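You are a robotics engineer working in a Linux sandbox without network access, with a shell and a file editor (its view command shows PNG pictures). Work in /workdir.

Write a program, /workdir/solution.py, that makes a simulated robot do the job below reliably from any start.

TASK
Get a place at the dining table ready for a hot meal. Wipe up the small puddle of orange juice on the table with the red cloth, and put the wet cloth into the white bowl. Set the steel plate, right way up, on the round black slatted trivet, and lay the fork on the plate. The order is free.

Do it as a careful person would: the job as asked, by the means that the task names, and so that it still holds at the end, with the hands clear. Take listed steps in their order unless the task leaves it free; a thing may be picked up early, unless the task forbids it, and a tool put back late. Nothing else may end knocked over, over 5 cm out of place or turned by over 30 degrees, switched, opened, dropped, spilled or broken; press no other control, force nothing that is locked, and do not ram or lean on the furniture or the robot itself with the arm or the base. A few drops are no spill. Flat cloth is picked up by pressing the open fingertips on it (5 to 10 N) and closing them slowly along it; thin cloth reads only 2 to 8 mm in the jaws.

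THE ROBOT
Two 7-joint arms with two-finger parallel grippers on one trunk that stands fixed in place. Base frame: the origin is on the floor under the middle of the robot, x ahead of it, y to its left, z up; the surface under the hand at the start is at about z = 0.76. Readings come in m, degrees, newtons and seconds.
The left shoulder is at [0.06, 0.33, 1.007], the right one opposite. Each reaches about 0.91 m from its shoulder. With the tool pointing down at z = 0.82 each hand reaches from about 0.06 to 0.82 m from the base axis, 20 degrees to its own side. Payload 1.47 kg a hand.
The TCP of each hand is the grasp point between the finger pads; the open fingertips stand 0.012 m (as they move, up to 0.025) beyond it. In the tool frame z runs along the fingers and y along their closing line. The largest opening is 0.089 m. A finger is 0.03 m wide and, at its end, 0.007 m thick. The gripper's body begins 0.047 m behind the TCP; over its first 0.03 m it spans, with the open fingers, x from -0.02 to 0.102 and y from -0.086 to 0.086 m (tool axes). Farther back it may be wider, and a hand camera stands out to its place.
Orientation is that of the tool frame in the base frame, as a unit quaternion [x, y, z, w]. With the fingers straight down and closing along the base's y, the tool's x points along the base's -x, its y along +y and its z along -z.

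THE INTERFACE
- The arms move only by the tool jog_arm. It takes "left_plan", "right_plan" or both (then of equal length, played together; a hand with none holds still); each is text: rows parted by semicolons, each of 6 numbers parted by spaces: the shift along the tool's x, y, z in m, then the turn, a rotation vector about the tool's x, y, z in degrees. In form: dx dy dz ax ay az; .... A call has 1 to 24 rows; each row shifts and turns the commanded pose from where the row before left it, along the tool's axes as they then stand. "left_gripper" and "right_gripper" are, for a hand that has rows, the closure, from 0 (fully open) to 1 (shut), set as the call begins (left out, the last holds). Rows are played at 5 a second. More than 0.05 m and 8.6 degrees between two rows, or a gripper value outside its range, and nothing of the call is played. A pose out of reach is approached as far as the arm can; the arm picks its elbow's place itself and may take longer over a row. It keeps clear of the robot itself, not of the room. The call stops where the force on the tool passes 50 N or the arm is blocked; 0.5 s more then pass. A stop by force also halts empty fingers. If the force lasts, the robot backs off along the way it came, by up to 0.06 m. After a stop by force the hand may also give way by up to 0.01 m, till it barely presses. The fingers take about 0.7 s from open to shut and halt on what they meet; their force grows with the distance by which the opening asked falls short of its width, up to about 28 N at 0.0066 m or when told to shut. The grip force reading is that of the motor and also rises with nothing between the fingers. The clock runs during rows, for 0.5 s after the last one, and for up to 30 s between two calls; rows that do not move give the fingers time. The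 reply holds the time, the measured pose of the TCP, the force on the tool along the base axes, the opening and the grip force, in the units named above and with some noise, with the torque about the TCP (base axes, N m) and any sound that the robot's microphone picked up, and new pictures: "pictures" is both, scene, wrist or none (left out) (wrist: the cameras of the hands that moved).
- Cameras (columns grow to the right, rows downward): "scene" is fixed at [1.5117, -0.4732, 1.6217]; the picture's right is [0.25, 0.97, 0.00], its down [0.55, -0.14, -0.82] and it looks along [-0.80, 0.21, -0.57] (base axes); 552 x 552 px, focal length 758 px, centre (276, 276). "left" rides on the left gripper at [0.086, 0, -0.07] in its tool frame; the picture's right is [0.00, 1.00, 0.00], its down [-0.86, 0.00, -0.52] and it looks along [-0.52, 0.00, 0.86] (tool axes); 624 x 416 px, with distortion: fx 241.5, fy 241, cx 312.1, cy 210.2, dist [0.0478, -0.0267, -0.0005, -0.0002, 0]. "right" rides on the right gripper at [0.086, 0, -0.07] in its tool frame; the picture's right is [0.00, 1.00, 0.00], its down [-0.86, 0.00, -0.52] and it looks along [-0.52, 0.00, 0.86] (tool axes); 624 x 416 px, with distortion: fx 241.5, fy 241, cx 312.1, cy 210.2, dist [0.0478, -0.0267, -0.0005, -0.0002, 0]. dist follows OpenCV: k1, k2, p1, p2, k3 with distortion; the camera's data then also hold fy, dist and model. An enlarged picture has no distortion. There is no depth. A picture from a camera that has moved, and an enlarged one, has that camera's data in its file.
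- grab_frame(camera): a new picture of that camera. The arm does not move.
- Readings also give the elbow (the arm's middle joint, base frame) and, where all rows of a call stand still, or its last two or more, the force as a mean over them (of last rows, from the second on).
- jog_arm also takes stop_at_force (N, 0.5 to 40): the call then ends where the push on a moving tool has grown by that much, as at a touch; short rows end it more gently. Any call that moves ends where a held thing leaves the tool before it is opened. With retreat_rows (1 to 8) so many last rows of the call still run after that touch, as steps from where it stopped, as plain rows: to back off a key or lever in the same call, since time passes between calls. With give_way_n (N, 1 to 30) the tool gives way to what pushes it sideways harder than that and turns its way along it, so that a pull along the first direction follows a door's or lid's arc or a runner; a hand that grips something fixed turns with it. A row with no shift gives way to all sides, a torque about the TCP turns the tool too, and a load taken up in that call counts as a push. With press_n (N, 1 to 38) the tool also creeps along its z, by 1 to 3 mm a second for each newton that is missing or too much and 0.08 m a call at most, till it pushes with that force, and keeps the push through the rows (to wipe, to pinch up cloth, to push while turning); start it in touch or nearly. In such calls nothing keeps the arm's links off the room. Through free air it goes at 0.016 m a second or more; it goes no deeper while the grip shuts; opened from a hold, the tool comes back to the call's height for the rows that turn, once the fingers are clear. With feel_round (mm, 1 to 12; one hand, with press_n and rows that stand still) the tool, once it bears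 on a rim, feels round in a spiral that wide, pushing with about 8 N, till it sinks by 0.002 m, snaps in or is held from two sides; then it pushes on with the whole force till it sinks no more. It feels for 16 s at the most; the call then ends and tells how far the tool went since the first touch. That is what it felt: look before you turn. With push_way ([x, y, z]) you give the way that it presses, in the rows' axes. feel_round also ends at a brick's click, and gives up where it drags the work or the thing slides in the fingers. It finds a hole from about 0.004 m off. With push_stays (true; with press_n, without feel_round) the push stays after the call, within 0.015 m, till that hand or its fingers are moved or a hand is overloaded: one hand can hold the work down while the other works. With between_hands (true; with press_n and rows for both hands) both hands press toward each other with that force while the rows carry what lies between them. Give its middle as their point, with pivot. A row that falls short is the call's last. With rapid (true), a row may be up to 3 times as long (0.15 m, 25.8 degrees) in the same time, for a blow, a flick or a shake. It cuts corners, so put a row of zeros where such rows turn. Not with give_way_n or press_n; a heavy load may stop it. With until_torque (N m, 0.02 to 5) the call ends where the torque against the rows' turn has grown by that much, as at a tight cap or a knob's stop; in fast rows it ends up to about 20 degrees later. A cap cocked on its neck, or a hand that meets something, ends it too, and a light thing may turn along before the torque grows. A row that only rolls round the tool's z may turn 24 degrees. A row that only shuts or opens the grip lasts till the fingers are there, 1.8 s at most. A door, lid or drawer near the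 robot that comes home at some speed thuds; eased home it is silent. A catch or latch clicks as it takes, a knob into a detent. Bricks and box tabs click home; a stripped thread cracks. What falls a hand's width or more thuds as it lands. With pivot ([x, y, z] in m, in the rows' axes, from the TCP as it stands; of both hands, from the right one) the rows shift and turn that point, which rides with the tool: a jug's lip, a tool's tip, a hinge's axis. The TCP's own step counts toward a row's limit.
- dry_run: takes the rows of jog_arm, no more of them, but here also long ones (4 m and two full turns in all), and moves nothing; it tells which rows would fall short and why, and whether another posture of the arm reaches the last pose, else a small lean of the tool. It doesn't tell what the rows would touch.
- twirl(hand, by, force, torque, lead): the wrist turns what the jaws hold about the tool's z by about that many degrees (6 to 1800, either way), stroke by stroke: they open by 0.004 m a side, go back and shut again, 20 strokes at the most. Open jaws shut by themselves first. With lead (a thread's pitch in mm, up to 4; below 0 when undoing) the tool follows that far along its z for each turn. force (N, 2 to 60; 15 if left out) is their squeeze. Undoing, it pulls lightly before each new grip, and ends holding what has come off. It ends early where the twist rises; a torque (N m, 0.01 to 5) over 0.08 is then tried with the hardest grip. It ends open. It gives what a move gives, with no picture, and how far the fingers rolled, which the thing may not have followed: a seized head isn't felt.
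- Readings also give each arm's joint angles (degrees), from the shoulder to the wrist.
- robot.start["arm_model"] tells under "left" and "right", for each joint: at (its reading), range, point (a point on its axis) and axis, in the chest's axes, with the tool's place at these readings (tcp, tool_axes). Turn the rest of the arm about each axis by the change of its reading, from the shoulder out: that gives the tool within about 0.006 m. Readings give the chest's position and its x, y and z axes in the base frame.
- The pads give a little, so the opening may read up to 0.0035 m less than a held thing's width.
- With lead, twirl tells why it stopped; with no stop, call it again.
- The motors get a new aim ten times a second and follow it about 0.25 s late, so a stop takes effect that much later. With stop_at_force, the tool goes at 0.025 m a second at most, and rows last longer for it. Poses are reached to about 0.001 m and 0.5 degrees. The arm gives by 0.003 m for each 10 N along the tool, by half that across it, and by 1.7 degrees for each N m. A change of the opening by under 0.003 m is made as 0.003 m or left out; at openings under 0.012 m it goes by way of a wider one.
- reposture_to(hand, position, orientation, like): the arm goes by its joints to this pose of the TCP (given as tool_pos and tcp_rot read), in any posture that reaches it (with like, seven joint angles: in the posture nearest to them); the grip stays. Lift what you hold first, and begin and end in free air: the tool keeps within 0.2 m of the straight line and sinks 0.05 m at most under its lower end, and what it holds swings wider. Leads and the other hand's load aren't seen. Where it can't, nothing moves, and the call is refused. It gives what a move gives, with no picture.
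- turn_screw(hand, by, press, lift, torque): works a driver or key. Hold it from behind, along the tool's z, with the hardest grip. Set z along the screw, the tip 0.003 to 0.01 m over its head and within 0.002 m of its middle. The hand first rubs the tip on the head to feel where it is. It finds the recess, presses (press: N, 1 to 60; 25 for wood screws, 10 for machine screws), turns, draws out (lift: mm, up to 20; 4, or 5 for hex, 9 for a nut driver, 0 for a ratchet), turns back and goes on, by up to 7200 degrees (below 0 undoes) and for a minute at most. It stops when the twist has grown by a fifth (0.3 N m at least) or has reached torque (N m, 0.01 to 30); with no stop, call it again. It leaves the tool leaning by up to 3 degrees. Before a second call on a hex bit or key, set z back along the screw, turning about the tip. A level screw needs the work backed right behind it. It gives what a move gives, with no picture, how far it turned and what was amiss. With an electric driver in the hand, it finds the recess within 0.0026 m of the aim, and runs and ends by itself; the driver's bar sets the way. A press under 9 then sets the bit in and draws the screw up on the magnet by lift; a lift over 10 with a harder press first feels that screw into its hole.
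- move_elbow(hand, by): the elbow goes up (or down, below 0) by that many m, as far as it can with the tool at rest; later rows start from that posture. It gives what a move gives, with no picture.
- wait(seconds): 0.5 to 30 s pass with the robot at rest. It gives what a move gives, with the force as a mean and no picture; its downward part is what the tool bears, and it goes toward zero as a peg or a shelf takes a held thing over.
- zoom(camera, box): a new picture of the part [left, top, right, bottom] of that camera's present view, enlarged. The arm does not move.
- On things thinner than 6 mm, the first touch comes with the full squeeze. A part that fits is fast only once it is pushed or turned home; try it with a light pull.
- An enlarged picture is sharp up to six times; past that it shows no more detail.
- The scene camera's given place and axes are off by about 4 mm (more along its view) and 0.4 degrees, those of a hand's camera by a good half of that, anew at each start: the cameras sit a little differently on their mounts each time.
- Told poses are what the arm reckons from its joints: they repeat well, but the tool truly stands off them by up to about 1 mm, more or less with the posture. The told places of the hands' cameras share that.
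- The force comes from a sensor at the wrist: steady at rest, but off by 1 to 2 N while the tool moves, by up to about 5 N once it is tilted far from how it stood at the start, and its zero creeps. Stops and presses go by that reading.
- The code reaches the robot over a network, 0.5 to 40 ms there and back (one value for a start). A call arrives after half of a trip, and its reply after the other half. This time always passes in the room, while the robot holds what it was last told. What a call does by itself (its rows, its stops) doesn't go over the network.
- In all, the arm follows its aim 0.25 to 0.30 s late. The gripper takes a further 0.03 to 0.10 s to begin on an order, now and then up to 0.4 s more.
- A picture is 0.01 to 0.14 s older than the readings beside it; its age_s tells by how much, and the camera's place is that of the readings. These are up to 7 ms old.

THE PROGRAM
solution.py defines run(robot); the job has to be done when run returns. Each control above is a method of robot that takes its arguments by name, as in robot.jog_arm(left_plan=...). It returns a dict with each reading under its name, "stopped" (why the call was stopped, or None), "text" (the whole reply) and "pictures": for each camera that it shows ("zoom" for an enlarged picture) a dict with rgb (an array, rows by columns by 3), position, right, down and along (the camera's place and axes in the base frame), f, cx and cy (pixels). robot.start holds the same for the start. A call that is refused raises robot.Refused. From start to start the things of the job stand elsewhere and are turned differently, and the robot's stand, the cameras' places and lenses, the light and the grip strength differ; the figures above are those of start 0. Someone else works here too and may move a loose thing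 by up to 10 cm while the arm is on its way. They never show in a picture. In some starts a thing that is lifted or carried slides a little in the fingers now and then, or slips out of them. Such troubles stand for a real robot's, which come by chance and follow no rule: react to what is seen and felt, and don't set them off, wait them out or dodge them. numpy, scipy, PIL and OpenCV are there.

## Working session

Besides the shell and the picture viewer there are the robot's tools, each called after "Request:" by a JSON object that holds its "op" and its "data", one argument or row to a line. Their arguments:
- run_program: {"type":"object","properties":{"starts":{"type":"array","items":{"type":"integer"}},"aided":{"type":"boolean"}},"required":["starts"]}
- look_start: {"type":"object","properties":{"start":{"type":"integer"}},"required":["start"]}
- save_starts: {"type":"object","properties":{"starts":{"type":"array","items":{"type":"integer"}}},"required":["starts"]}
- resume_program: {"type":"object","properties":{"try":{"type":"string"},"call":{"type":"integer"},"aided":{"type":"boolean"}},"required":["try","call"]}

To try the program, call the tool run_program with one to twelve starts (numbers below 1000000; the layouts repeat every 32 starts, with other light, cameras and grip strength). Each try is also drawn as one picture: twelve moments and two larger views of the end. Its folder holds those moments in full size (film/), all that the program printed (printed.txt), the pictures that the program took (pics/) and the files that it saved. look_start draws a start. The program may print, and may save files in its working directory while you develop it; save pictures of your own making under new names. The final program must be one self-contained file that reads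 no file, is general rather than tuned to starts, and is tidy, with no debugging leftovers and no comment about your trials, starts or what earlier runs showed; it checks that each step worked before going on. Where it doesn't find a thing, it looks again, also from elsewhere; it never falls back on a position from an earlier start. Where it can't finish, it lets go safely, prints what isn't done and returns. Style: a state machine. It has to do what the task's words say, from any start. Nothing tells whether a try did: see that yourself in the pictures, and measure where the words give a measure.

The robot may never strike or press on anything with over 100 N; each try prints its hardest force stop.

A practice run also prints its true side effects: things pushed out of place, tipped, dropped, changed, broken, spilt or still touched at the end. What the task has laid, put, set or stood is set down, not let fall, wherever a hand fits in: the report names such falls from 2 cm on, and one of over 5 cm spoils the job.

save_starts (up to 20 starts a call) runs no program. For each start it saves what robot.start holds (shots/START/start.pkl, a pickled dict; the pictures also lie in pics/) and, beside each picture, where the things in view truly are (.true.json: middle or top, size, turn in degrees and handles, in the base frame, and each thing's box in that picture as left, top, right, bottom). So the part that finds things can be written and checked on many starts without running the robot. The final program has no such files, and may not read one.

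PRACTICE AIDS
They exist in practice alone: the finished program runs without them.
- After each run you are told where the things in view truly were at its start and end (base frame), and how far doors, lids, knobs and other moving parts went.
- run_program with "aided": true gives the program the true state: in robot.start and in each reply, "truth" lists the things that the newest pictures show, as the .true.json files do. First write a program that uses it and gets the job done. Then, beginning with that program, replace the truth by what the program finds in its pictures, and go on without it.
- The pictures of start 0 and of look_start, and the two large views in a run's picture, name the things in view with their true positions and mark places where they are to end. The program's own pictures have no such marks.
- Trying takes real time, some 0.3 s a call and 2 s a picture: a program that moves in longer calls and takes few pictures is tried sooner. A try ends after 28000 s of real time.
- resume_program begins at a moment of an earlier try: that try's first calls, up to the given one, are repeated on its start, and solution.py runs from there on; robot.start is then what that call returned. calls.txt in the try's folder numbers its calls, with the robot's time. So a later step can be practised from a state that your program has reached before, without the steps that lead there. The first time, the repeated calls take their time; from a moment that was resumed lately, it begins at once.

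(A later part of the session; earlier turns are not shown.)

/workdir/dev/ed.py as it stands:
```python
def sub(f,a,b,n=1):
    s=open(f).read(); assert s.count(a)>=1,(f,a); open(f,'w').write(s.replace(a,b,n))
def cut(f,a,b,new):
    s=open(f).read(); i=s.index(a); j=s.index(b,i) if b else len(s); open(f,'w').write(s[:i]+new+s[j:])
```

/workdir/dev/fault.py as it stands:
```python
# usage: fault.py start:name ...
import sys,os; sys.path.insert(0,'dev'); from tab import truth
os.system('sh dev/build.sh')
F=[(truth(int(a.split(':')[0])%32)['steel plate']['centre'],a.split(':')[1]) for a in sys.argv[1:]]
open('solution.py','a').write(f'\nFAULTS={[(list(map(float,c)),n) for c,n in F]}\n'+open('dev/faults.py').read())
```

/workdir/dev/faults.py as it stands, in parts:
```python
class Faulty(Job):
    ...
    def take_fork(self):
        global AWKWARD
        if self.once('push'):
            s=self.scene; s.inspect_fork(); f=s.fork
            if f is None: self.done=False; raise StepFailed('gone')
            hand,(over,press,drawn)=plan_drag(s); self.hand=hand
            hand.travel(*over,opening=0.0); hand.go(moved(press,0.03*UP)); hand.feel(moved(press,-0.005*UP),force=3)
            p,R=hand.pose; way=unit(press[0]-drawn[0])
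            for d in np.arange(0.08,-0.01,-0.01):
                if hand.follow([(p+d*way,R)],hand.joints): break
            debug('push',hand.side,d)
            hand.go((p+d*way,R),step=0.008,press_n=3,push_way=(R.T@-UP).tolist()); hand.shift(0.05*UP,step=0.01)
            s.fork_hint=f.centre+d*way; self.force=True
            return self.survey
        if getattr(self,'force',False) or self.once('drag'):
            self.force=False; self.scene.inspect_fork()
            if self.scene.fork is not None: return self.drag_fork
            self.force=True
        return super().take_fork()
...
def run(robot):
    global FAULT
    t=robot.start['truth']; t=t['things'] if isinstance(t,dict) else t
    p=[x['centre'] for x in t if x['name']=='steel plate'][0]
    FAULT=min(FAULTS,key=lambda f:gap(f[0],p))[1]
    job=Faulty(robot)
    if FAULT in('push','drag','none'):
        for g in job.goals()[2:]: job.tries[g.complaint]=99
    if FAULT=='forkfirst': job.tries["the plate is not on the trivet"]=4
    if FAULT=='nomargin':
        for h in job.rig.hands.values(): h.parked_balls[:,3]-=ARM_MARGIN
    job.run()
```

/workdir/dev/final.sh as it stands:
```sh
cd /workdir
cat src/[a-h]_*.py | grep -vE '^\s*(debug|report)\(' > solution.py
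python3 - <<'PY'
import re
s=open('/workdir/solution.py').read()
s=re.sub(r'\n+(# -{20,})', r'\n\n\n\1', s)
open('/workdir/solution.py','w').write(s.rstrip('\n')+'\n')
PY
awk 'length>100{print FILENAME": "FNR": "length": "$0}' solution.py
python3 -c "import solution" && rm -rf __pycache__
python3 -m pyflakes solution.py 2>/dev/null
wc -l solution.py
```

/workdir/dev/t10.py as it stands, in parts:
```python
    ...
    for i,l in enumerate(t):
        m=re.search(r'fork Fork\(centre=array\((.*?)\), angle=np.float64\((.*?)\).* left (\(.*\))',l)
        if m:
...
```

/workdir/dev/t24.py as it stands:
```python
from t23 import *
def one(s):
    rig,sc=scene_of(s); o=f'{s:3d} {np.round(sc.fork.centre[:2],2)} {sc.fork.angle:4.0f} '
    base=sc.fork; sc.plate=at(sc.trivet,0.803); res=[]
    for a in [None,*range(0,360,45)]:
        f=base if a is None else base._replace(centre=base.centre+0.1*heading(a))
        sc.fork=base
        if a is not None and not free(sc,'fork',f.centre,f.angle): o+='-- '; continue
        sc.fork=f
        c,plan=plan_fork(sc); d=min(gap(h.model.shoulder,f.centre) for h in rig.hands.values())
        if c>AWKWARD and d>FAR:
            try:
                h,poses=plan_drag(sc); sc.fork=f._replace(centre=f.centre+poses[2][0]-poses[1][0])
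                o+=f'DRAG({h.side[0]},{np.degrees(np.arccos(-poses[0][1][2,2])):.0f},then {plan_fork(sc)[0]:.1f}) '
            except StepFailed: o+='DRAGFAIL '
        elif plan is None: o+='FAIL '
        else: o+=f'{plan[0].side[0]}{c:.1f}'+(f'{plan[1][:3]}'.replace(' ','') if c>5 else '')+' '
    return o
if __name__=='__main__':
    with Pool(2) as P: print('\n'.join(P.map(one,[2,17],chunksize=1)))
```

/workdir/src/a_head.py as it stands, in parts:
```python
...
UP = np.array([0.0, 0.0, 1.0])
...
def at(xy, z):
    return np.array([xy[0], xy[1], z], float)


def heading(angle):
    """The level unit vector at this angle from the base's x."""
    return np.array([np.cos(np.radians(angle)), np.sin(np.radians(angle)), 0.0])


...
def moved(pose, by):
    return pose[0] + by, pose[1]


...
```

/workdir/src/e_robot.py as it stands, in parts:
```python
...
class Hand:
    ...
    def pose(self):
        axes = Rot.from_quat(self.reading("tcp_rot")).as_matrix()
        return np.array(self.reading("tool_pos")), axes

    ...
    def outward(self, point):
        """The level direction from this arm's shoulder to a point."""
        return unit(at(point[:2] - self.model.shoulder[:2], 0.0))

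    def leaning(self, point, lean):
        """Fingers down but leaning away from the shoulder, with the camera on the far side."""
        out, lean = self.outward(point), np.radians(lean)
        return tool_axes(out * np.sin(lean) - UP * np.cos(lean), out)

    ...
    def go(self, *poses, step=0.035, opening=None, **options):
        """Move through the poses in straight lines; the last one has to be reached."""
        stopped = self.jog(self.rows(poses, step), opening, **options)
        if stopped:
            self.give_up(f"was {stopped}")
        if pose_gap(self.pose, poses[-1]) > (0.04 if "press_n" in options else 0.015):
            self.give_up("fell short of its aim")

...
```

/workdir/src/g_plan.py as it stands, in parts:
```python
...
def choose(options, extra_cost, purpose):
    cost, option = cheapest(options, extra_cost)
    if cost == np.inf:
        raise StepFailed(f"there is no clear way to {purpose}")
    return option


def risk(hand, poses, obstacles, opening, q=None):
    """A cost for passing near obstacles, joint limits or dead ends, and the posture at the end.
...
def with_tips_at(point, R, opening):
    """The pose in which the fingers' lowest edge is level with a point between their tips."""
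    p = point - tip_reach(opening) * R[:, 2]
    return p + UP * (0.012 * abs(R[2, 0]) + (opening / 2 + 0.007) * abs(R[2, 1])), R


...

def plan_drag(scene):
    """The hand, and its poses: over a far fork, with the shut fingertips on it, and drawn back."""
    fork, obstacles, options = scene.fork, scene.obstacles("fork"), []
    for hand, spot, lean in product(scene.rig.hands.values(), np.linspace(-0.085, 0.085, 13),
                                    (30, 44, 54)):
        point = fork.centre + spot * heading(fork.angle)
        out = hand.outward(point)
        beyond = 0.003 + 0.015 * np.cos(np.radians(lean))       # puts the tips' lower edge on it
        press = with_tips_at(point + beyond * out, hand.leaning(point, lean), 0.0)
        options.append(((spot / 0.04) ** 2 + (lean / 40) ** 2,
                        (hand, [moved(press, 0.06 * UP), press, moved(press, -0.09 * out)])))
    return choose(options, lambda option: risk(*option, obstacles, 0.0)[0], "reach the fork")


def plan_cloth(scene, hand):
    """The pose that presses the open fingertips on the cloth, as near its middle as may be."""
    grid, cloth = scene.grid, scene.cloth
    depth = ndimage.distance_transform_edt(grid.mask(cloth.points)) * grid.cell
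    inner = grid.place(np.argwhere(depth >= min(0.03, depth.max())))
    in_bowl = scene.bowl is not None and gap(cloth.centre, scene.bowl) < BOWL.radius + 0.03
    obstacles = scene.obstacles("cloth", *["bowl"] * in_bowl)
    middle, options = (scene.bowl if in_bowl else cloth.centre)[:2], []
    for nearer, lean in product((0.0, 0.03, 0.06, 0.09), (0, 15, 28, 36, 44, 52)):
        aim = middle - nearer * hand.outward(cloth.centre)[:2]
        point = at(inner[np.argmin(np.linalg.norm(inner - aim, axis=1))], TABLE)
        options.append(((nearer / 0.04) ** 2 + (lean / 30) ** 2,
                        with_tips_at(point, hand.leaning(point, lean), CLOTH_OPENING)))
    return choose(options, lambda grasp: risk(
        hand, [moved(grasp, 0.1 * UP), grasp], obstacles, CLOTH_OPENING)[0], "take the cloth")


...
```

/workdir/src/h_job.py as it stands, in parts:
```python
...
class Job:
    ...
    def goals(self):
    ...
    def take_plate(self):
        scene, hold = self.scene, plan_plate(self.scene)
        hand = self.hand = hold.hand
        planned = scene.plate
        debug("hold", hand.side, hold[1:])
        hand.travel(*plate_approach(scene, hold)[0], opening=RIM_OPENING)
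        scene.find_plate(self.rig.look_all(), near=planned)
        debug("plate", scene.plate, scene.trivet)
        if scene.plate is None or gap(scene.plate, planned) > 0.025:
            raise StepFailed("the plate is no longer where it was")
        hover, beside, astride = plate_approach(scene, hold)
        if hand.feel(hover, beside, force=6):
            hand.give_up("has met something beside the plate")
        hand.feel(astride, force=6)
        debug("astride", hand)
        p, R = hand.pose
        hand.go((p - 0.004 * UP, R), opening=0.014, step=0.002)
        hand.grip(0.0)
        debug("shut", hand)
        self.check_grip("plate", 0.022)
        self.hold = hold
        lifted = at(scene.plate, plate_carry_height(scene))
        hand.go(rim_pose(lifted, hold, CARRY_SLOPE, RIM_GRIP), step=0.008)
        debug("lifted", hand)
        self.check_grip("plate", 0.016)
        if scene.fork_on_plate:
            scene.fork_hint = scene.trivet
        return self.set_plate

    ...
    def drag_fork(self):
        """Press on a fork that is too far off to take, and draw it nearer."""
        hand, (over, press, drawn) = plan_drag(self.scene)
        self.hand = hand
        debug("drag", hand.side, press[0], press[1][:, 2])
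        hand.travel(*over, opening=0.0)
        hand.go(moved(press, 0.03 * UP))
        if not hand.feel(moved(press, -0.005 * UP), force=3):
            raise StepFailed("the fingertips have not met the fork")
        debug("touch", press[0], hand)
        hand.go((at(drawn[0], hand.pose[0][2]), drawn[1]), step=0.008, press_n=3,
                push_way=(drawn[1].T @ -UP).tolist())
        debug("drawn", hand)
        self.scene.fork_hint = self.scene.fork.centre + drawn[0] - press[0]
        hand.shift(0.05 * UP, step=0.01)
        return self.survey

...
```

```bash
cd /workdir && for s in 17 29 14 9; do echo == $s; grep -A3 -E "\. drag" runs/030_start$s/log.txt | cut -c1-130 | grep -v survey; done; grep -n "" runs/030_start29/calls.txt | sed -n 42,80p | cut -d: -f2 | tr '\n' ';'; ls runs/030_start29/film
```

```text
== 17
   . drag left [0.801 0.182 0.787] [ 0.49  -0.098 -0.866]
   . touch [0.801 0.182 0.787] [0.8   0.183 0.79 ] w0.0000 F[ 0.5 -0.6  1.4] g19.9 m52 q[11. 52.  1.]
   . drawn [0.713 0.199 0.79 ] w0.0000 F[ 1.2 -0.3  2.9] g20.2 m73 q[11. 38.  1.]
== 29
   . drag left [0.723 0.139 0.787] [ 0.48  -0.138 -0.866]
   . touch [0.723 0.139 0.787] [0.723 0.138 0.8  ] w0.0000 F[ 0.6 -0.5  0.8] g23.1 m73 q[15. 40.  1.]
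   . drawn [0.637 0.164 0.789] w0.0000 F[ 2.6 -0.6  3.7] g22.5 m56 q[16. 29. -0.]
== 14
   . drag right [0.741 0.099 0.787] [ 0.423  0.266 -0.866]
   . touch [0.741 0.099 0.787] [0.742 0.099 0.799] w0.0000 F[-0.3 -0.2 -0.1] g20.6 m30 q[32. 63.  0.]
   . drawn [0.665 0.051 0.799] w0.0000 F[0.8 0.7 2.8] g19.2 m66 q[32. 44.  0.]
== 9
   . drag left [0.782 0.101 0.787] [ 0.477 -0.151 -0.866]
   . touch [0.782 0.101 0.787] [0.783 0.101 0.797] w0.0000 F[ 0.3  0.1 -0.4] g22.5 m52 q[17. 52.  0.]
   . drawn [0.697 0.128 0.793] w0.0000 F[ 0.7 -0.8  2.2] g23.0 m73 q[19. 38. -1.]
42 45.2 s zoom;43 45.3 s zoom;44 45.4 s zoom;45 46.2 s zoom;46 47.2 s grab_frame;47 50.2 s reposture_to;48 52.4 s jog_arm;49 52.4 s grab_frame;50 52.4 s zoom;51 54.8 s jog_arm;52 55.8 s jog_arm;53 57.4 s jog_arm;54 60.2 s jog_arm;55 62.0 s jog_arm;56 64.8 s jog_arm;57 67.8 s reposture_to;58 69.1 s jog_arm;59 69.2 s grab_frame;60 69.2 s grab_frame;61 69.3 s grab_frame;62 69.3 s zoom;63 69.4 s zoom;64 69.5 s zoom;65 70.4 s zoom;66 71.4 s grab_frame;67 73.8 s reposture_to;68 75.2 s jog_arm;69 75.2 s grab_frame;70 75.3 s zoom;71 77.5 s jog_arm;72 78.5 s jog_arm;73 80.2 s jog_arm;74 83.2 s jog_arm;75 85.0 s jog_arm;76 87.0 s jog_arm;77 89.2 s reposture_to;78 89.9 s jog_arm;79 90.0 s grab_frame;80 90.0 s grab_frame;00_0s.png
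01_10s.png
02_26s.png
03_32s.png
04_45s.png
05_57s.png
06_69s.png
07_83s.png
08_92s.png
09_109s.png
10_124s.png
11_129s.png
```

```bash
cd /workdir && python3 - <<'EOF'
exec(open('dev/ed.py').read())
sub('src/h_job.py','''        hand.go((at(drawn[0], hand.pose[0][2]), drawn[1]), step=0.008, press_n=3,
                push_way=(drawn[1].T @ -UP).tolist())
''','''        p, R = hand.pose
        bearing_down = [(p, R)] * 8
        hand.go(*bearing_down, (at(drawn[0], p[2]), R), step=0.008, press_n=6,
                push_way=(R.T @ -UP).tolist())
''')
sub('dev/faults.py',"hand.go((p+d*way,R),step=0.008,press_n=3,","hand.go(*[(p,R)]*8,(p+d*way,R),step=0.008,press_n=6,")
sub('dev/faults.py','''    if FAULT in('push','drag','none'):
        for g in job.goals()[2:]: job.tries[g.complaint]=99''','''    if FAULT in('push','drag','none'):
        for i in (0,2,3): job.tries[job.goals()[i].complaint]=99''')
sub('dev/faults.py','''            if self.scene.fork is not None: return self.drag_fork''','''            if self.scene.fork is not None:
                self.tries["the fork is not on the plate"]=99; return self.drag_fork''')
EOF
python3 dev/fault.py 2:push 17:drag 31:push 29:push 14:push 9:push 22:push 3:push
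```

```text
(no output)
```

Request:
{"op": "run_program", "data": {
  "starts": [2,17,31,29,14,9,22,3],
  "aided": true
}}

```text
start 2: the program ran to its end; ended at 59 s after 51 calls; force stops 0; side effects: none; picture: runs/031_start2/film.png
truly, at the start (base frame, m): red cloth middle [0.908, -0.151, 0.773], its own corners [[0.857, -0.02, 0.763], [0.831, -0.169, 0.766], [0.851, -0.242, 0.783], [0.966, -0.049, 0.781]], 51% lying open; cereal bowl middle [0.65, -0.29, 0.794], turned -90.0 degrees; steel plate middle [0.426, -0.07, 0.774], turned 174.0 degrees; trivet middle [0.37, 0.17, 0.769], turned -90.0 degrees; fork middle [0.766, 0.142, 0.771], turned -125.0 degrees
truly, at the end (base frame, m): red cloth middle [0.908, -0.151, 0.773], its own corners [[0.857, -0.02, 0.763], [0.831, -0.169, 0.766], [0.851, -0.242, 0.783], [0.966, -0.049, 0.781]], 51% lying open; cereal bowl middle [0.65, -0.29, 0.794], turned -90.0 degrees; steel plate middle [0.426, -0.07, 0.774], turned 174.0 degrees; trivet middle [0.37, 0.17, 0.769], turned -90.0 degrees; fork middle [0.691, 0.191, 0.771], turned -139.0 degrees
   0.0 s  survey
   7.2 s  take_fork
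   FAULT push
  25.1 s  survey
  32.0 s  take_fork
  37.8 s  drag_fork
  51.0 s  survey
  56.5 s  finish
Not done: the plate is not on the trivet; the fork is not on the plate; the puddle is not wiped up; the cloth is not in the bowl.

start 17: the program ran to its end; ended at 33 s after 32 calls; force stops 0; side effects: none; picture: runs/031_start17/film.png
truly, at the start (base frame, m): red cloth middle [0.908, -0.101, 0.773], its own corners [[0.857, 0.03, 0.763], [0.831, -0.119, 0.766], [0.851, -0.192, 0.783], [0.966, 0.001, 0.781]], 51% lying open; cereal bowl middle [0.65, -0.24, 0.794], turned -90.0 degrees; steel plate middle [0.397, -0.083, 0.774], turned 108.0 degrees; trivet middle [0.37, 0.22, 0.769], turned -90.0 degrees; fork middle [0.807, 0.17, 0.771], turned 144.0 degrees
truly, at the end (base frame, m): red cloth middle [0.908, -0.101, 0.773], its own corners [[0.857, 0.03, 0.763], [0.831, -0.119, 0.766], [0.851, -0.192, 0.783], [0.966, 0.001, 0.781]], 51% lying open; cereal bowl middle [0.65, -0.24, 0.794], turned -90.0 degrees; steel plate middle [0.397, -0.083, 0.774], turned 108.0 degrees; trivet middle [0.37, 0.22, 0.769], turned -90.0 degrees; fork middle [0.769, 0.15, 0.771], turned 153.0 degrees
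   0.0 s  survey
   7.3 s  take_fork
   FAULT drag
  14.9 s  drag_fork
  26.5 s  survey
  31.5 s  finish
Not done: the plate is not on the trivet; the fork is not on the plate; the puddle is not wiped up; the cloth is not in the bowl.

start 31: the program ran to its end; ended at 76 s after 57 calls; force stops 0; side effects: none; picture: runs/031_start31/film.png
truly, at the start (base frame, m): red cloth middle [0.908, -0.201, 0.773], its own corners [[0.857, -0.07, 0.763], [0.831, -0.219, 0.766], [0.851, -0.293, 0.783], [0.966, -0.099, 0.781]], 51% lying open; cereal bowl middle [0.65, -0.34, 0.794], turned -90.0 degrees; steel plate middle [0.412, -0.254, 0.774], turned -72.0 degrees; trivet middle [0.37, 0.12, 0.769], turned -90.0 degrees; fork middle [0.775, 0.055, 0.771], turned -150.0 degrees
truly, at the end (base frame, m): red cloth middle [0.908, -0.201, 0.773], its own corners [[0.857, -0.07, 0.763], [0.831, -0.219, 0.766], [0.851, -0.293, 0.783], [0.966, -0.099, 0.781]], 51% lying open; cereal bowl middle [0.65, -0.34, 0.794], turned -90.0 degrees; steel plate middle [0.412, -0.254, 0.774], turned -72.0 degrees; trivet middle [0.37, 0.12, 0.769], turned -90.0 degrees; fork middle [0.731, 0.03, 0.771], turned -151.0 degrees
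   0.0 s  survey
   6.9 s  take_fork
   FAULT push
  32.6 s  survey
  39.3 s  take_fork
  46.3 s  drag_fork
  68.0 s  survey
  73.6 s  finish
Not done: the plate is not on the trivet; the fork is not on the plate; the puddle is not wiped up; the cloth is not in the bowl.

start 29: the program ran to its end; ended at 58 s after 50 calls; force stops 0; side effects: none; picture: runs/031_start29/film.png
truly, at the start (base frame, m): red cloth middle [0.908, -0.151, 0.773], its own corners [[0.857, -0.02, 0.763], [0.831, -0.169, 0.766], [0.851, -0.243, 0.783], [0.966, -0.049, 0.781]], 51% lying open; cereal bowl middle [0.65, -0.29, 0.794], turned -90.0 degrees; steel plate middle [0.39, -0.106, 0.774], turned 72.0 degrees; trivet middle [0.37, 0.17, 0.769], turned -90.0 degrees; fork middle [0.72, 0.139, 0.771], turned -96.0 degrees; lid middle [0.749, 0.274, 0.771], turned -44.0 degrees
truly, at the end (base frame, m): red cloth middle [0.908, -0.151, 0.773], its own corners [[0.857, -0.02, 0.763], [0.831, -0.169, 0.766], [0.851, -0.243, 0.783], [0.966, -0.049, 0.781]], 51% lying open; cereal bowl middle [0.65, -0.29, 0.794], turned -90.0 degrees; steel plate middle [0.39, -0.106, 0.774], turned 72.0 degrees; trivet middle [0.37, 0.17, 0.769], turned -90.0 degrees; fork middle [0.711, 0.138, 0.771], turned -95.0 degrees
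   0.0 s  survey
   7.8 s  take_fork
   FAULT push
  25.3 s  survey
  30.8 s  take_fork
  38.1 s  drag_fork
  50.2 s  survey
  55.8 s  finish
Not done: the plate is not on the trivet; the fork is not on the plate; the puddle is not wiped up; the cloth is not in the bowl.

start 14: the program ran to its end; ended at 65 s after 54 calls; force stops 0; side effects: none; picture: runs/031_start14/film.png
truly, at the start (base frame, m): red cloth middle [0.908, -0.151, 0.773], its own corners [[0.857, -0.02, 0.763], [0.831, -0.169, 0.766], [0.851, -0.243, 0.783], [0.966, -0.049, 0.781]], 51% lying open; cereal bowl middle [0.65, -0.29, 0.794], turned -90.0 degrees; steel plate middle [0.395, -0.115, 0.774], turned -73.0 degrees; trivet middle [0.37, 0.17, 0.769], turned -90.0 degrees; fork middle [0.742, 0.095, 0.771], turned 160.0 degrees
truly, at the end (base frame, m): red cloth middle [0.908, -0.151, 0.773], its own corners [[0.857, -0.02, 0.763], [0.831, -0.169, 0.766], [0.851, -0.243, 0.783], [0.966, -0.049, 0.781]], 51% lying open; cereal bowl middle [0.65, -0.29, 0.794], turned -90.0 degrees; steel plate middle [0.395, -0.115, 0.774], turned -73.0 degrees; trivet middle [0.37, 0.17, 0.769], turned -90.0 degrees; fork middle [0.66, 0.125, 0.771], turned 159.0 degrees
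   0.0 s  survey
   8.0 s  take_fork
   FAULT push
  33.0 s  survey
  38.8 s  take_fork
  46.3 s  drag_fork
  57.7 s  survey
  63.1 s  finish
Not done: the plate is not on the trivet; the fork is not on the plate; the puddle is not wiped up; the cloth is not in the bowl.

start 9: the program ran to its end; ended at 64 s after 54 calls; force stops 0; side effects: none; picture: runs/031_start9/film.png
truly, at the start (base frame, m): red cloth middle [0.908, -0.151, 0.773], its own corners [[0.857, -0.02, 0.763], [0.831, -0.169, 0.766], [0.851, -0.242, 0.783], [0.966, -0.049, 0.781]], 51% lying open; cereal bowl middle [0.65, -0.29, 0.794], turned -90.0 degrees; steel plate middle [0.404, -0.174, 0.774], turned -13.0 degrees; trivet middle [0.37, 0.17, 0.769], turned -90.0 degrees; fork middle [0.764, 0.106, 0.771], turned -24.0 degrees
truly, at the end (base frame, m): red cloth middle [0.908, -0.151, 0.773], its own corners [[0.857, -0.02, 0.763], [0.831, -0.169, 0.766], [0.851, -0.242, 0.783], [0.966, -0.049, 0.781]], 51% lying open; cereal bowl middle [0.65, -0.29, 0.794], turned -90.0 degrees; steel plate middle [0.404, -0.174, 0.774], turned -13.0 degrees; trivet middle [0.37, 0.17, 0.769], turned -90.0 degrees; fork middle [0.803, 0.093, 0.771], turned -24.0 degrees
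   0.0 s  survey
   6.7 s  take_fork
   FAULT push
  24.5 s  survey
  30.9 s  take_fork
  36.4 s  drag_fork
  55.2 s  survey
  60.8 s  finish
Not done: the plate is not on the trivet; the fork is not on the plate; the puddle is not wiped up; the cloth is not in the bowl.

start 22: the program ran to its end; ended at 54 s after 49 calls; force stops 0; side effects: none; picture: runs/031_start22/film.png
truly, at the start (base frame, m): red cloth middle [0.908, -0.151, 0.773], its own corners [[0.857, -0.02, 0.763], [0.831, -0.169, 0.766], [0.851, -0.242, 0.783], [0.966, -0.049, 0.781]], 51% lying open; cereal bowl middle [0.65, -0.29, 0.794], turned -90.0 degrees; steel plate middle [0.387, -0.145, 0.774], turned 9.0 degrees; trivet middle [0.37, 0.17, 0.769], turned -90.0 degrees; fork middle [0.73, 0.117, 0.771], turned -22.0 degrees
truly, at the end (base frame, m): red cloth middle [0.908, -0.151, 0.773], its own corners [[0.857, -0.02, 0.763], [0.831, -0.169, 0.766], [0.851, -0.242, 0.783], [0.966, -0.049, 0.781]], 51% lying open; cereal bowl middle [0.65, -0.29, 0.794], turned -90.0 degrees; steel plate middle [0.387, -0.145, 0.774], turned 9.0 degrees; trivet middle [0.37, 0.17, 0.769], turned -90.0 degrees; fork middle [0.705, 0.125, 0.771], turned -15.0 degrees
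   0.0 s  survey
   7.4 s  take_fork
   FAULT push
  24.8 s  survey
  30.2 s  take_fork
  35.8 s  drag_fork
  47.3 s  survey
  52.1 s  finish
Not done: the plate is not on the trivet; the fork is not on the plate; the puddle is not wiped up; the cloth is not in the bowl.

start 3: the program ran to its end; ended at 73 s after 57 calls; force stops 0; side effects: none; picture: runs/031_start3/film.png
truly, at the start (base frame, m): red cloth middle [0.908, -0.151, 0.773], its own corners [[0.857, -0.02, 0.763], [0.831, -0.169, 0.766], [0.851, -0.243, 0.783], [0.966, -0.049, 0.781]], 51% lying open; cereal bowl middle [0.65, -0.29, 0.794], turned -90.0 degrees; steel plate middle [0.405, -0.161, 0.774], turned 110.0 degrees; trivet middle [0.37, 0.17, 0.769], turned -90.0 degrees; fork middle [0.67, 0.15, 0.771], turned -90.0 degrees
truly, at the end (base frame, m): red cloth middle [0.908, -0.151, 0.773], its own corners [[0.857, -0.02, 0.763], [0.831, -0.169, 0.766], [0.851, -0.243, 0.783], [0.966, -0.049, 0.781]], 51% lying open; cereal bowl middle [0.65, -0.29, 0.794], turned -90.0 degrees; steel plate middle [0.405, -0.161, 0.774], turned 110.0 degrees; trivet middle [0.37, 0.17, 0.769], turned -90.0 degrees; fork middle [0.602, 0.098, 0.771], turned -89.0 degrees
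   0.0 s  survey
   7.2 s  take_fork
   FAULT push
  34.0 s  survey
  41.1 s  take_fork
  47.0 s  drag_fork
  65.7 s  survey
  70.6 s  finish
Not done: the plate is not on the trivet; the fork is not on the plate; the puddle is not wiped up; the cloth is not in the bowl.
```

```bash
cd /workdir && for s in 2 17 31 29 14 9 22 3; do echo == $s; grep -E "TRUTH|\. push|\. drag|drawn|touch" runs/031_start$s/log.txt | sed -E "s/TRUTH.*\('fork'/TRUTH fork/; s/np.float64//g; s/ +/ /g; s/ g[0-9.]+ m.*//; s/ w0.0000//" | cut -c1-100; done
```

```text
== 2
 . TRUTH fork, [0.766, 0.142, 0.771], -125.0, 0)]
 . push left 0.0300
 . TRUTH fork, [0.766, 0.142, 0.771], -124.0, 0)]
 . drag left [0.767 0.138 0.787] [ 0.483 -0.131 -0.866]
 . touch [0.767 0.138 0.787] [0.768 0.139 0.79 ] F[0.5 0.1 0.6]
 . drawn [0.684 0.161 0.789] F[ 3.8 -1. 6.5]
 . TRUTH fork, [0.691, 0.191, 0.771], -139.0, 0)]
== 17
 . TRUTH fork, [0.807, 0.17, 0.771], 144.0, 0)]
 . drag left [0.804 0.18 0.787] [ 0.49 -0.099 -0.866]
 . touch [0.804 0.18 0.787] [0.804 0.18 0.798] F[ 0.2 -0.1 0. ]
 . drawn [0.719 0.197 0.788] F[ 3.3 -0.3 6.4]
 . TRUTH fork, [0.769, 0.15, 0.771], 153.0, 0)]
== 31
 . TRUTH fork, [0.775, 0.055, 0.771], -150.0, 0)]
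 . push right 0.0200
 . TRUTH fork, [0.787, 0.061, 0.771], -150.0, 0)]
 . drag right [0.767 0.049 0.787] [ 0.441 0.236 -0.866]
 . touch [0.767 0.049 0.787] [0.766 0.049 0.799] F[0.3 0.5 0.4]
 . drawn [0.689 0.007 0.792] F[1.8 1.8 5.2]
 . TRUTH fork, [0.731, 0.03, 0.771], -151.0, 0)]
== 29
 . TRUTH fork, [0.72, 0.139, 0.771], -96.0, 0)]
 . push left 0.0800
 . TRUTH fork, [0.798, 0.116, 0.771], -95.0, 0)]
 . drag left [0.803 0.145 0.787] [ 0.485 -0.121 -0.866]
 . touch [0.803 0.145 0.787] [0.804 0.145 0.798] F[ 0.5 -0.5 1.1]
 . drawn [0.717 0.167 0.797] F[ 2.1 -0.7 5.8]
 . TRUTH fork, [0.711, 0.138, 0.771], -95.0, 0)]
== 14
 . TRUTH fork, [0.742, 0.095, 0.771], 160.0, 0)]
 . push right 0.0200
 . TRUTH fork, [0.746, 0.095, 0.771], 159.0, 0)]
 . drag left [0.746 0.097 0.787] [ 0.473 -0.161 -0.866]
 . touch [0.746 0.097 0.787] [0.747 0.096 0.799] F[ 0. -0.2 0.2]
 . drawn [0.662 0.124 0.799] F[ 1.5 -0.8 5.5]
 . TRUTH fork, [0.66, 0.125, 0.771], 159.0, 0)]
== 9
 . TRUTH fork, [0.764, 0.106, 0.771], -24.0, 0)]
 . push left 0.0400
 . TRUTH fork, [0.804, 0.093, 0.771], -23.0, 0)]
 . drag right [0.789 0.095 0.786] [ 0.6 0.35 -0.719]
 . touch [0.789 0.095 0.786] [0.789 0.095 0.798] F[-1.4 0.5 -0.2]
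 . drawn [0.714 0.051 0.788] F[2.1 2.5 6.4]
 . TRUTH fork, [0.803, 0.093, 0.771], -24.0, 0)]
== 22
 . TRUTH fork, [0.73, 0.117, 0.771], -22.0, 0)]
 . push left 0.0600
 . TRUTH fork, [0.789, 0.099, 0.771], -15.0, 0)]
 . drag left [0.778 0.101 0.787] [ 0.476 -0.152 -0.866]
 . touch [0.778 0.101 0.787] [0.779 0.101 0.799] F[ 0.1 -0.1 0.3]
 . drawn [0.694 0.128 0.798] F[ 2.1 -1.3 5.6]
 . TRUTH fork, [0.705, 0.125, 0.771], -15.0, 0)]
== 3
 . TRUTH fork, [0.67, 0.15, 0.771], -90.0, 0)]
 . push right 0.0500
 . TRUTH fork, [0.673, 0.154, 0.771], -89.0, 0)]
 . drag right [0.675 0.153 0.787] [ 0.393 0.309 -0.866]
 . touch [0.675 0.153 0.787] [0.675 0.153 0.799] F[1.4 0.2 0. ]
 . drawn [0.605 0.099 0.798] F[2.8 1.4 5.1]
 . TRUTH fork, [0.602, 0.098, 0.771], -89.0, 0)]
```

```bash
cd /workdir && python3 - <<'EOF'
exec(open('dev/ed.py').read())
cut('src/g_plan.py','def plan_drag(scene):','def plan_cloth(','''def plan_drag(scene):
    """The hand, and its poses: over a far fork, with the shut fingertips on it, and drawn back.

    Where the reach allows, the tips' lower edge comes down just beyond the fork, as a rake.
    """
    fork, obstacles, options = scene.fork, scene.obstacles("fork"), []
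    for hand, spot, lean, rake in product(scene.rig.hands.values(), np.linspace(-0.09, 0.09, 13),
                                          (30, 44, 54), (0.008, 0.0)):
        point = fork.centre + spot * heading(fork.angle)
        out = hand.outward(point)
        point = point + (rake + 0.015 * np.cos(np.radians(lean))) * out
        press = with_tips_at(point, hand.leaning(point, lean), 0.0)
        options.append(((spot / 0.04) ** 2 + (lean / 40) ** 2 - 600 * rake,
                        (hand, [moved(press, 0.06 * UP), press, moved(press, -0.09 * out)])))
    return choose(options, lambda option: risk(*option, obstacles, 0.0)[0], "reach the fork")


''')
EOF
python3 dev/t24.py; python3 dev/fault.py 2:push 17:drag 31:push 29:push 9:push 22:push
```

```text
  2 [0.77 0.14] -125 l1.6 DRAG(r,54,then 3.0) DRAG(l,44,then 2.0) -- -- l0.3 l0.5 -- DRAG(r,44,then 1.1) 
 17 [0.81 0.17]  144 l3.2 DRAGFAIL DRAGFAIL -- l0.7 l0.5 l0.9 -- DRAG(l,44,then 2.0) 
```

Request:
{"op": "run_program", "data": {
  "starts": [2,17,31,29,9,22],
  "aided": true
}}

```text
start 2: the program ran to its end; ended at 59 s after 51 calls; force stops 0; side effects: none; picture: runs/032_start2/film.png
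truly, at the start (base frame, m): red cloth middle [0.908, -0.151, 0.773], its own corners [[0.857, -0.02, 0.763], [0.831, -0.169, 0.766], [0.851, -0.242, 0.783], [0.966, -0.049, 0.781]], 51% lying open; cereal bowl middle [0.65, -0.29, 0.794], turned -90.0 degrees; steel plate middle [0.426, -0.07, 0.774], turned 174.0 degrees; trivet middle [0.37, 0.17, 0.769], turned -90.0 degrees; fork middle [0.766, 0.142, 0.771], turned -125.0 degrees
truly, at the end (base frame, m): red cloth middle [0.908, -0.151, 0.773], its own corners [[0.857, -0.02, 0.763], [0.831, -0.169, 0.766], [0.851, -0.242, 0.783], [0.966, -0.049, 0.781]], 51% lying open; cereal bowl middle [0.65, -0.29, 0.794], turned -90.0 degrees; steel plate middle [0.426, -0.07, 0.774], turned 174.0 degrees; trivet middle [0.37, 0.17, 0.769], turned -90.0 degrees; fork middle [0.675, 0.151, 0.771], turned -63.0 degrees
   0.0 s  survey
   7.2 s  take_fork
   FAULT push
  25.5 s  survey
  31.6 s  take_fork
  38.3 s  drag_fork
  50.6 s  survey
  56.1 s  finish
Not done: the plate is not on the trivet; the fork is not on the plate; the puddle is not wiped up; the cloth is not in the bowl.

start 17: the program ran to its end; ended at 36 s after 32 calls; force stops 0; side effects: none; picture: runs/032_start17/film.png
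truly, at the start (base frame, m): red cloth middle [0.908, -0.101, 0.773], its own corners [[0.857, 0.03, 0.763], [0.831, -0.119, 0.766], [0.851, -0.192, 0.783], [0.966, 0.001, 0.781]], 51% lying open; cereal bowl middle [0.65, -0.24, 0.794], turned -90.0 degrees; steel plate middle [0.397, -0.083, 0.774], turned 108.0 degrees; trivet middle [0.37, 0.22, 0.769], turned -90.0 degrees; fork middle [0.807, 0.17, 0.771], turned 144.0 degrees
truly, at the end (base frame, m): red cloth middle [0.908, -0.101, 0.773], its own corners [[0.857, 0.03, 0.763], [0.831, -0.119, 0.766], [0.851, -0.192, 0.783], [0.966, 0.001, 0.781]], 51% lying open; cereal bowl middle [0.65, -0.24, 0.794], turned -90.0 degrees; steel plate middle [0.397, -0.083, 0.774], turned 108.0 degrees; trivet middle [0.37, 0.22, 0.769], turned -90.0 degrees; fork middle [0.769, 0.151, 0.771], turned 152.0 degrees
   0.0 s  survey
   7.3 s  take_fork
   FAULT drag
  15.6 s  drag_fork
  28.0 s  survey
  33.1 s  finish
Not done: the plate is not on the trivet; the fork is not on the plate; the puddle is not wiped up; the cloth is not in the bowl.

start 31: the program ran to its end; ended at 73 s after 57 calls; force stops 0; side effects: none; picture: runs/032_start31/film.png
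truly, at the start (base frame, m): red cloth middle [0.908, -0.201, 0.773], its own corners [[0.857, -0.07, 0.763], [0.831, -0.219, 0.766], [0.851, -0.293, 0.783], [0.966, -0.099, 0.781]], 51% lying open; cereal bowl middle [0.65, -0.34, 0.794], turned -90.0 degrees; steel plate middle [0.412, -0.254, 0.774], turned -72.0 degrees; trivet middle [0.37, 0.12, 0.769], turned -90.0 degrees; fork middle [0.775, 0.055, 0.771], turned -150.0 degrees
truly, at the end (base frame, m): red cloth middle [0.908, -0.201, 0.773], its own corners [[0.857, -0.07, 0.763], [0.831, -0.219, 0.766], [0.851, -0.293, 0.783], [0.966, -0.099, 0.781]], 51% lying open; cereal bowl middle [0.65, -0.34, 0.794], turned -90.0 degrees; steel plate middle [0.412, -0.254, 0.774], turned -72.0 degrees; trivet middle [0.37, 0.12, 0.769], turned -90.0 degrees; fork middle [0.73, 0.03, 0.771], turned -150.0 degrees
   0.0 s  survey
   6.9 s  take_fork
   FAULT push
  31.6 s  survey
  38.8 s  take_fork
  44.9 s  drag_fork
  65.2 s  survey
  71.0 s  finish
Not done: the plate is not on the trivet; the fork is not on the plate; the puddle is not wiped up; the cloth is not in the bowl.

start 29: the program ran to its end; ended at 60 s after 50 calls; force stops 0; side effects: none; picture: runs/032_start29/film.png
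truly, at the start (base frame, m): red cloth middle [0.908, -0.151, 0.773], its own corners [[0.857, -0.02, 0.763], [0.831, -0.169, 0.766], [0.851, -0.243, 0.783], [0.966, -0.049, 0.781]], 51% lying open; cereal bowl middle [0.65, -0.29, 0.794], turned -90.0 degrees; steel plate middle [0.39, -0.106, 0.774], turned 72.0 degrees; trivet middle [0.37, 0.17, 0.769], turned -90.0 degrees; fork middle [0.72, 0.139, 0.771], turned -96.0 degrees; lid middle [0.749, 0.274, 0.771], turned -44.0 degrees
truly, at the end (base frame, m): red cloth middle [0.908, -0.151, 0.773], its own corners [[0.857, -0.02, 0.763], [0.831, -0.169, 0.766], [0.851, -0.243, 0.783], [0.966, -0.049, 0.781]], 51% lying open; cereal bowl middle [0.65, -0.29, 0.794], turned -90.0 degrees; steel plate middle [0.39, -0.106, 0.774], turned 72.0 degrees; trivet middle [0.37, 0.17, 0.769], turned -90.0 degrees; fork middle [0.654, 0.124, 0.771], turned -47.0 degrees
   0.0 s  survey
   8.4 s  take_fork
   FAULT push
  27.1 s  survey
  33.0 s  take_fork
  40.0 s  drag_fork
  52.7 s  survey
  57.7 s  finish
Not done: the plate is not on the trivet; the fork is not on the plate; the puddle is not wiped up; the cloth is not in the bowl.

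start 9: the program ran to its end; ended at 59 s after 49 calls; force stops 0; side effects: none; picture: runs/032_start9/film.png
truly, at the start (base frame, m): red cloth middle [0.908, -0.151, 0.773], its own corners [[0.857, -0.02, 0.763], [0.831, -0.169, 0.766], [0.851, -0.242, 0.783], [0.966, -0.049, 0.781]], 51% lying open; cereal bowl middle [0.65, -0.29, 0.794], turned -90.0 degrees; steel plate middle [0.404, -0.174, 0.774], turned -13.0 degrees; trivet middle [0.37, 0.17, 0.769], turned -90.0 degrees; fork middle [0.764, 0.106, 0.771], turned -24.0 degrees
truly, at the end (base frame, m): red cloth middle [0.908, -0.151, 0.773], its own corners [[0.857, -0.02, 0.763], [0.831, -0.169, 0.766], [0.851, -0.242, 0.783], [0.966, -0.049, 0.781]], 51% lying open; cereal bowl middle [0.65, -0.29, 0.794], turned -90.0 degrees; steel plate middle [0.404, -0.174, 0.774], turned -13.0 degrees; trivet middle [0.37, 0.17, 0.769], turned -90.0 degrees; fork middle [0.764, 0.109, 0.771], turned -22.0 degrees
   0.0 s  survey
   7.2 s  take_fork
   FAULT push
  25.8 s  survey
  32.1 s  take_fork
  38.2 s  drag_fork
  51.2 s  survey
  56.9 s  finish
Not done: the plate is not on the trivet; the fork is not on the plate; the puddle is not wiped up; the cloth is not in the bowl.

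start 22: the program ran to its end; ended at 57 s after 51 calls; force stops 0; side effects: none; picture: runs/032_start22/film.png
truly, at the start (base frame, m): red cloth middle [0.908, -0.151, 0.773], its own corners [[0.857, -0.02, 0.763], [0.831, -0.169, 0.766], [0.851, -0.242, 0.783], [0.966, -0.049, 0.781]], 51% lying open; cereal bowl middle [0.65, -0.29, 0.794], turned -90.0 degrees; steel plate middle [0.387, -0.145, 0.774], turned 9.0 degrees; trivet middle [0.37, 0.17, 0.769], turned -90.0 degrees; fork middle [0.73, 0.117, 0.771], turned -22.0 degrees
truly, at the end (base frame, m): red cloth middle [0.908, -0.151, 0.773], its own corners [[0.857, -0.02, 0.763], [0.831, -0.169, 0.766], [0.851, -0.242, 0.783], [0.966, -0.049, 0.781]], 51% lying open; cereal bowl middle [0.65, -0.29, 0.794], turned -90.0 degrees; steel plate middle [0.387, -0.145, 0.774], turned 9.0 degrees; trivet middle [0.37, 0.17, 0.769], turned -90.0 degrees; fork middle [0.757, 0.162, 0.771], turned -14.0 degrees
   0.0 s  survey
   7.4 s  take_fork
   FAULT push
  23.5 s  survey
  29.9 s  take_fork
  36.8 s  drag_fork
  48.8 s  survey
  54.2 s  finish
Not done: the plate is not on the trivet; the fork is not on the plate; the puddle is not wiped up; the cloth is not in the bowl.
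```

```bash
cd /workdir && for s in 2 17 31 29 9 22; do echo == $s; grep -E "TRUTH|\. drag" runs/032_start$s/log.txt | tail -3 | sed -E "s/TRUTH.*\('fork'/TRUTH fork/; s/np.float64//g; s/ +/ /g; s/ g[0-9.]+ m.*//; s/ w0.0000//" | cut -c1-100 | tr '\n' ' '; echo; done; sh dev/final.sh; python3 dev/unused.py; cp -r src dev/src_v5; cp solution.py dev/final_2.py; md5sum solution.py; sed -n '/^class Job/,/def way_down/p' solution.py
```

```text
== 2
 . TRUTH fork, [0.763, 0.144, 0.771], -123.0, 0)]  . drag left [0.77 0.139 0.787] [ 0.483 -0.13 -0.866]  . TRUTH fork, [0.675, 0.151, 0.771], -63.0, 0)] 
== 17
 . TRUTH fork, [0.807, 0.17, 0.771], 144.0, 0)]  . drag left [0.809 0.18 0.787] [ 0.49 -0.098 -0.866]  . TRUTH fork, [0.769, 0.151, 0.771], 152.0, 0)] 
== 31
 . TRUTH fork, [0.783, 0.059, 0.771], -150.0, 0)]  . drag right [0.766 0.048 0.787] [ 0.441 0.236 -0.866]  . TRUTH fork, [0.73, 0.03, 0.771], -150.0, 0)] 
== 29
 . TRUTH fork, [0.715, 0.139, 0.771], -93.0, 0)]  . drag left [0.722 0.138 0.787] [ 0.48 -0.139 -0.866]  . TRUTH fork, [0.654, 0.124, 0.771], -47.0, 0)] 
== 9
 . TRUTH fork, [0.805, 0.093, 0.771], -23.0, 0)]  . drag left [0.786 0.101 0.787] [ 0.477 -0.151 -0.866]  . TRUTH fork, [0.764, 0.109, 0.771], -22.0, 0)] 
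== 22
 . TRUTH fork, [0.788, 0.099, 0.771], -15.0, 0)]  . drag left [0.784 0.099 0.787] [ 0.476 -0.152 -0.866]  . TRUTH fork, [0.757, 0.162, 0.771], -14.0, 0)] 
1712 solution.py
[]
6f3e48c75e11ca0c2b8f57535cbcaccd  solution.py
class Job:
    """Each state is a method that returns the next one.

    survey -> take_plate -> set_plate -> survey
    survey -> take_fork -> lay_fork, or drag_fork if it is too far off -> survey
    survey -> take_cloth -> wipe -> stow_cloth -> survey
    survey -> finish; a step that fails leads through let_go back to survey.
    """

    def __init__(self, robot):
        self.rig = Rig(robot)
        self.scene = Scene(self.rig)
        self.tries = Counter()
        self.hand = None        # the hand at work
        self.hold = None        # how it holds its load, or None

    def run(self):
        state = self.survey
        while state is not None:
            print(f"{self.rig.readings['time']:6.1f} s  {state.__name__}")
            try:
                state = state()
            except StepFailed as failure:
                print(f"{'':10}{failure}")
                self.tries["failures"] += 1
                state = self.let_go

    def goals(self):
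        scene = self.scene
        level_plate = None if scene.plate_slope.any() else scene.plate
        return (Goal("the plate is not on the trivet", scene.plate_on_trivet,
                     (scene.plate, scene.trivet), self.take_plate),
                Goal("the fork is not on the plate", scene.fork_on_plate,
                     (level_plate, scene.fork), self.take_fork),
                Goal("the puddle is not wiped up", scene.table_dry,
                     (scene.cloth, scene.puddle), self.take_cloth),
                Goal("the cloth is not in the bowl", scene.cloth_in_bowl,
                     (scene.cloth, scene.bowl), self.take_cloth))

    def survey(self):
        if self.tries["failures"] > 4 * MOST_TRIES:
            return self.finish
        self.scene.survey()
        workable = [goal for goal in self.goals()
                    if not goal.holds and self.tries[goal.complaint] < MOST_TRIES
                    and all(thing is not None for thing in goal.needs)]
        if not workable:
            return self.finish
        # A goal that has used half of its tries waits for the others, which may make room.
        goal = min(workable, key=lambda each: self.tries[each.complaint] >= MOST_TRIES / 2)
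        self.tries[goal.complaint] += 1
        return goal.first_state

    def finish(self):
        with suppress(StepFailed):
            self.rig.park()
        undone = [goal.complaint for goal in self.goals() if not goal.holds]
        print("Not done: " + "; ".join(undone) + "." if undone else "The place is ready.")

    def let_go(self):
        """Set down whatever is held, and draw the hand back."""
        hand = self.hand
        if isinstance(self.hold, ForkHold):
            self.scene.fork_hint = at(hand.pose[0], TABLE)
        if hand is not None:
            with suppress(StepFailed):
                if self.hold is not None and hand.opening > EMPTY_GRIP:
                    hand.feel(self.way_down(), force=5)
            with suppress(StepFailed):
                hand.grip(max(hand.opening + 0.012, 0.02))
                hand.shift(-0.05 * hand.pose[1][:, 2], step=0.015)
        self.hand = self.hold = None
        return self.survey

    def way_down(self):
```

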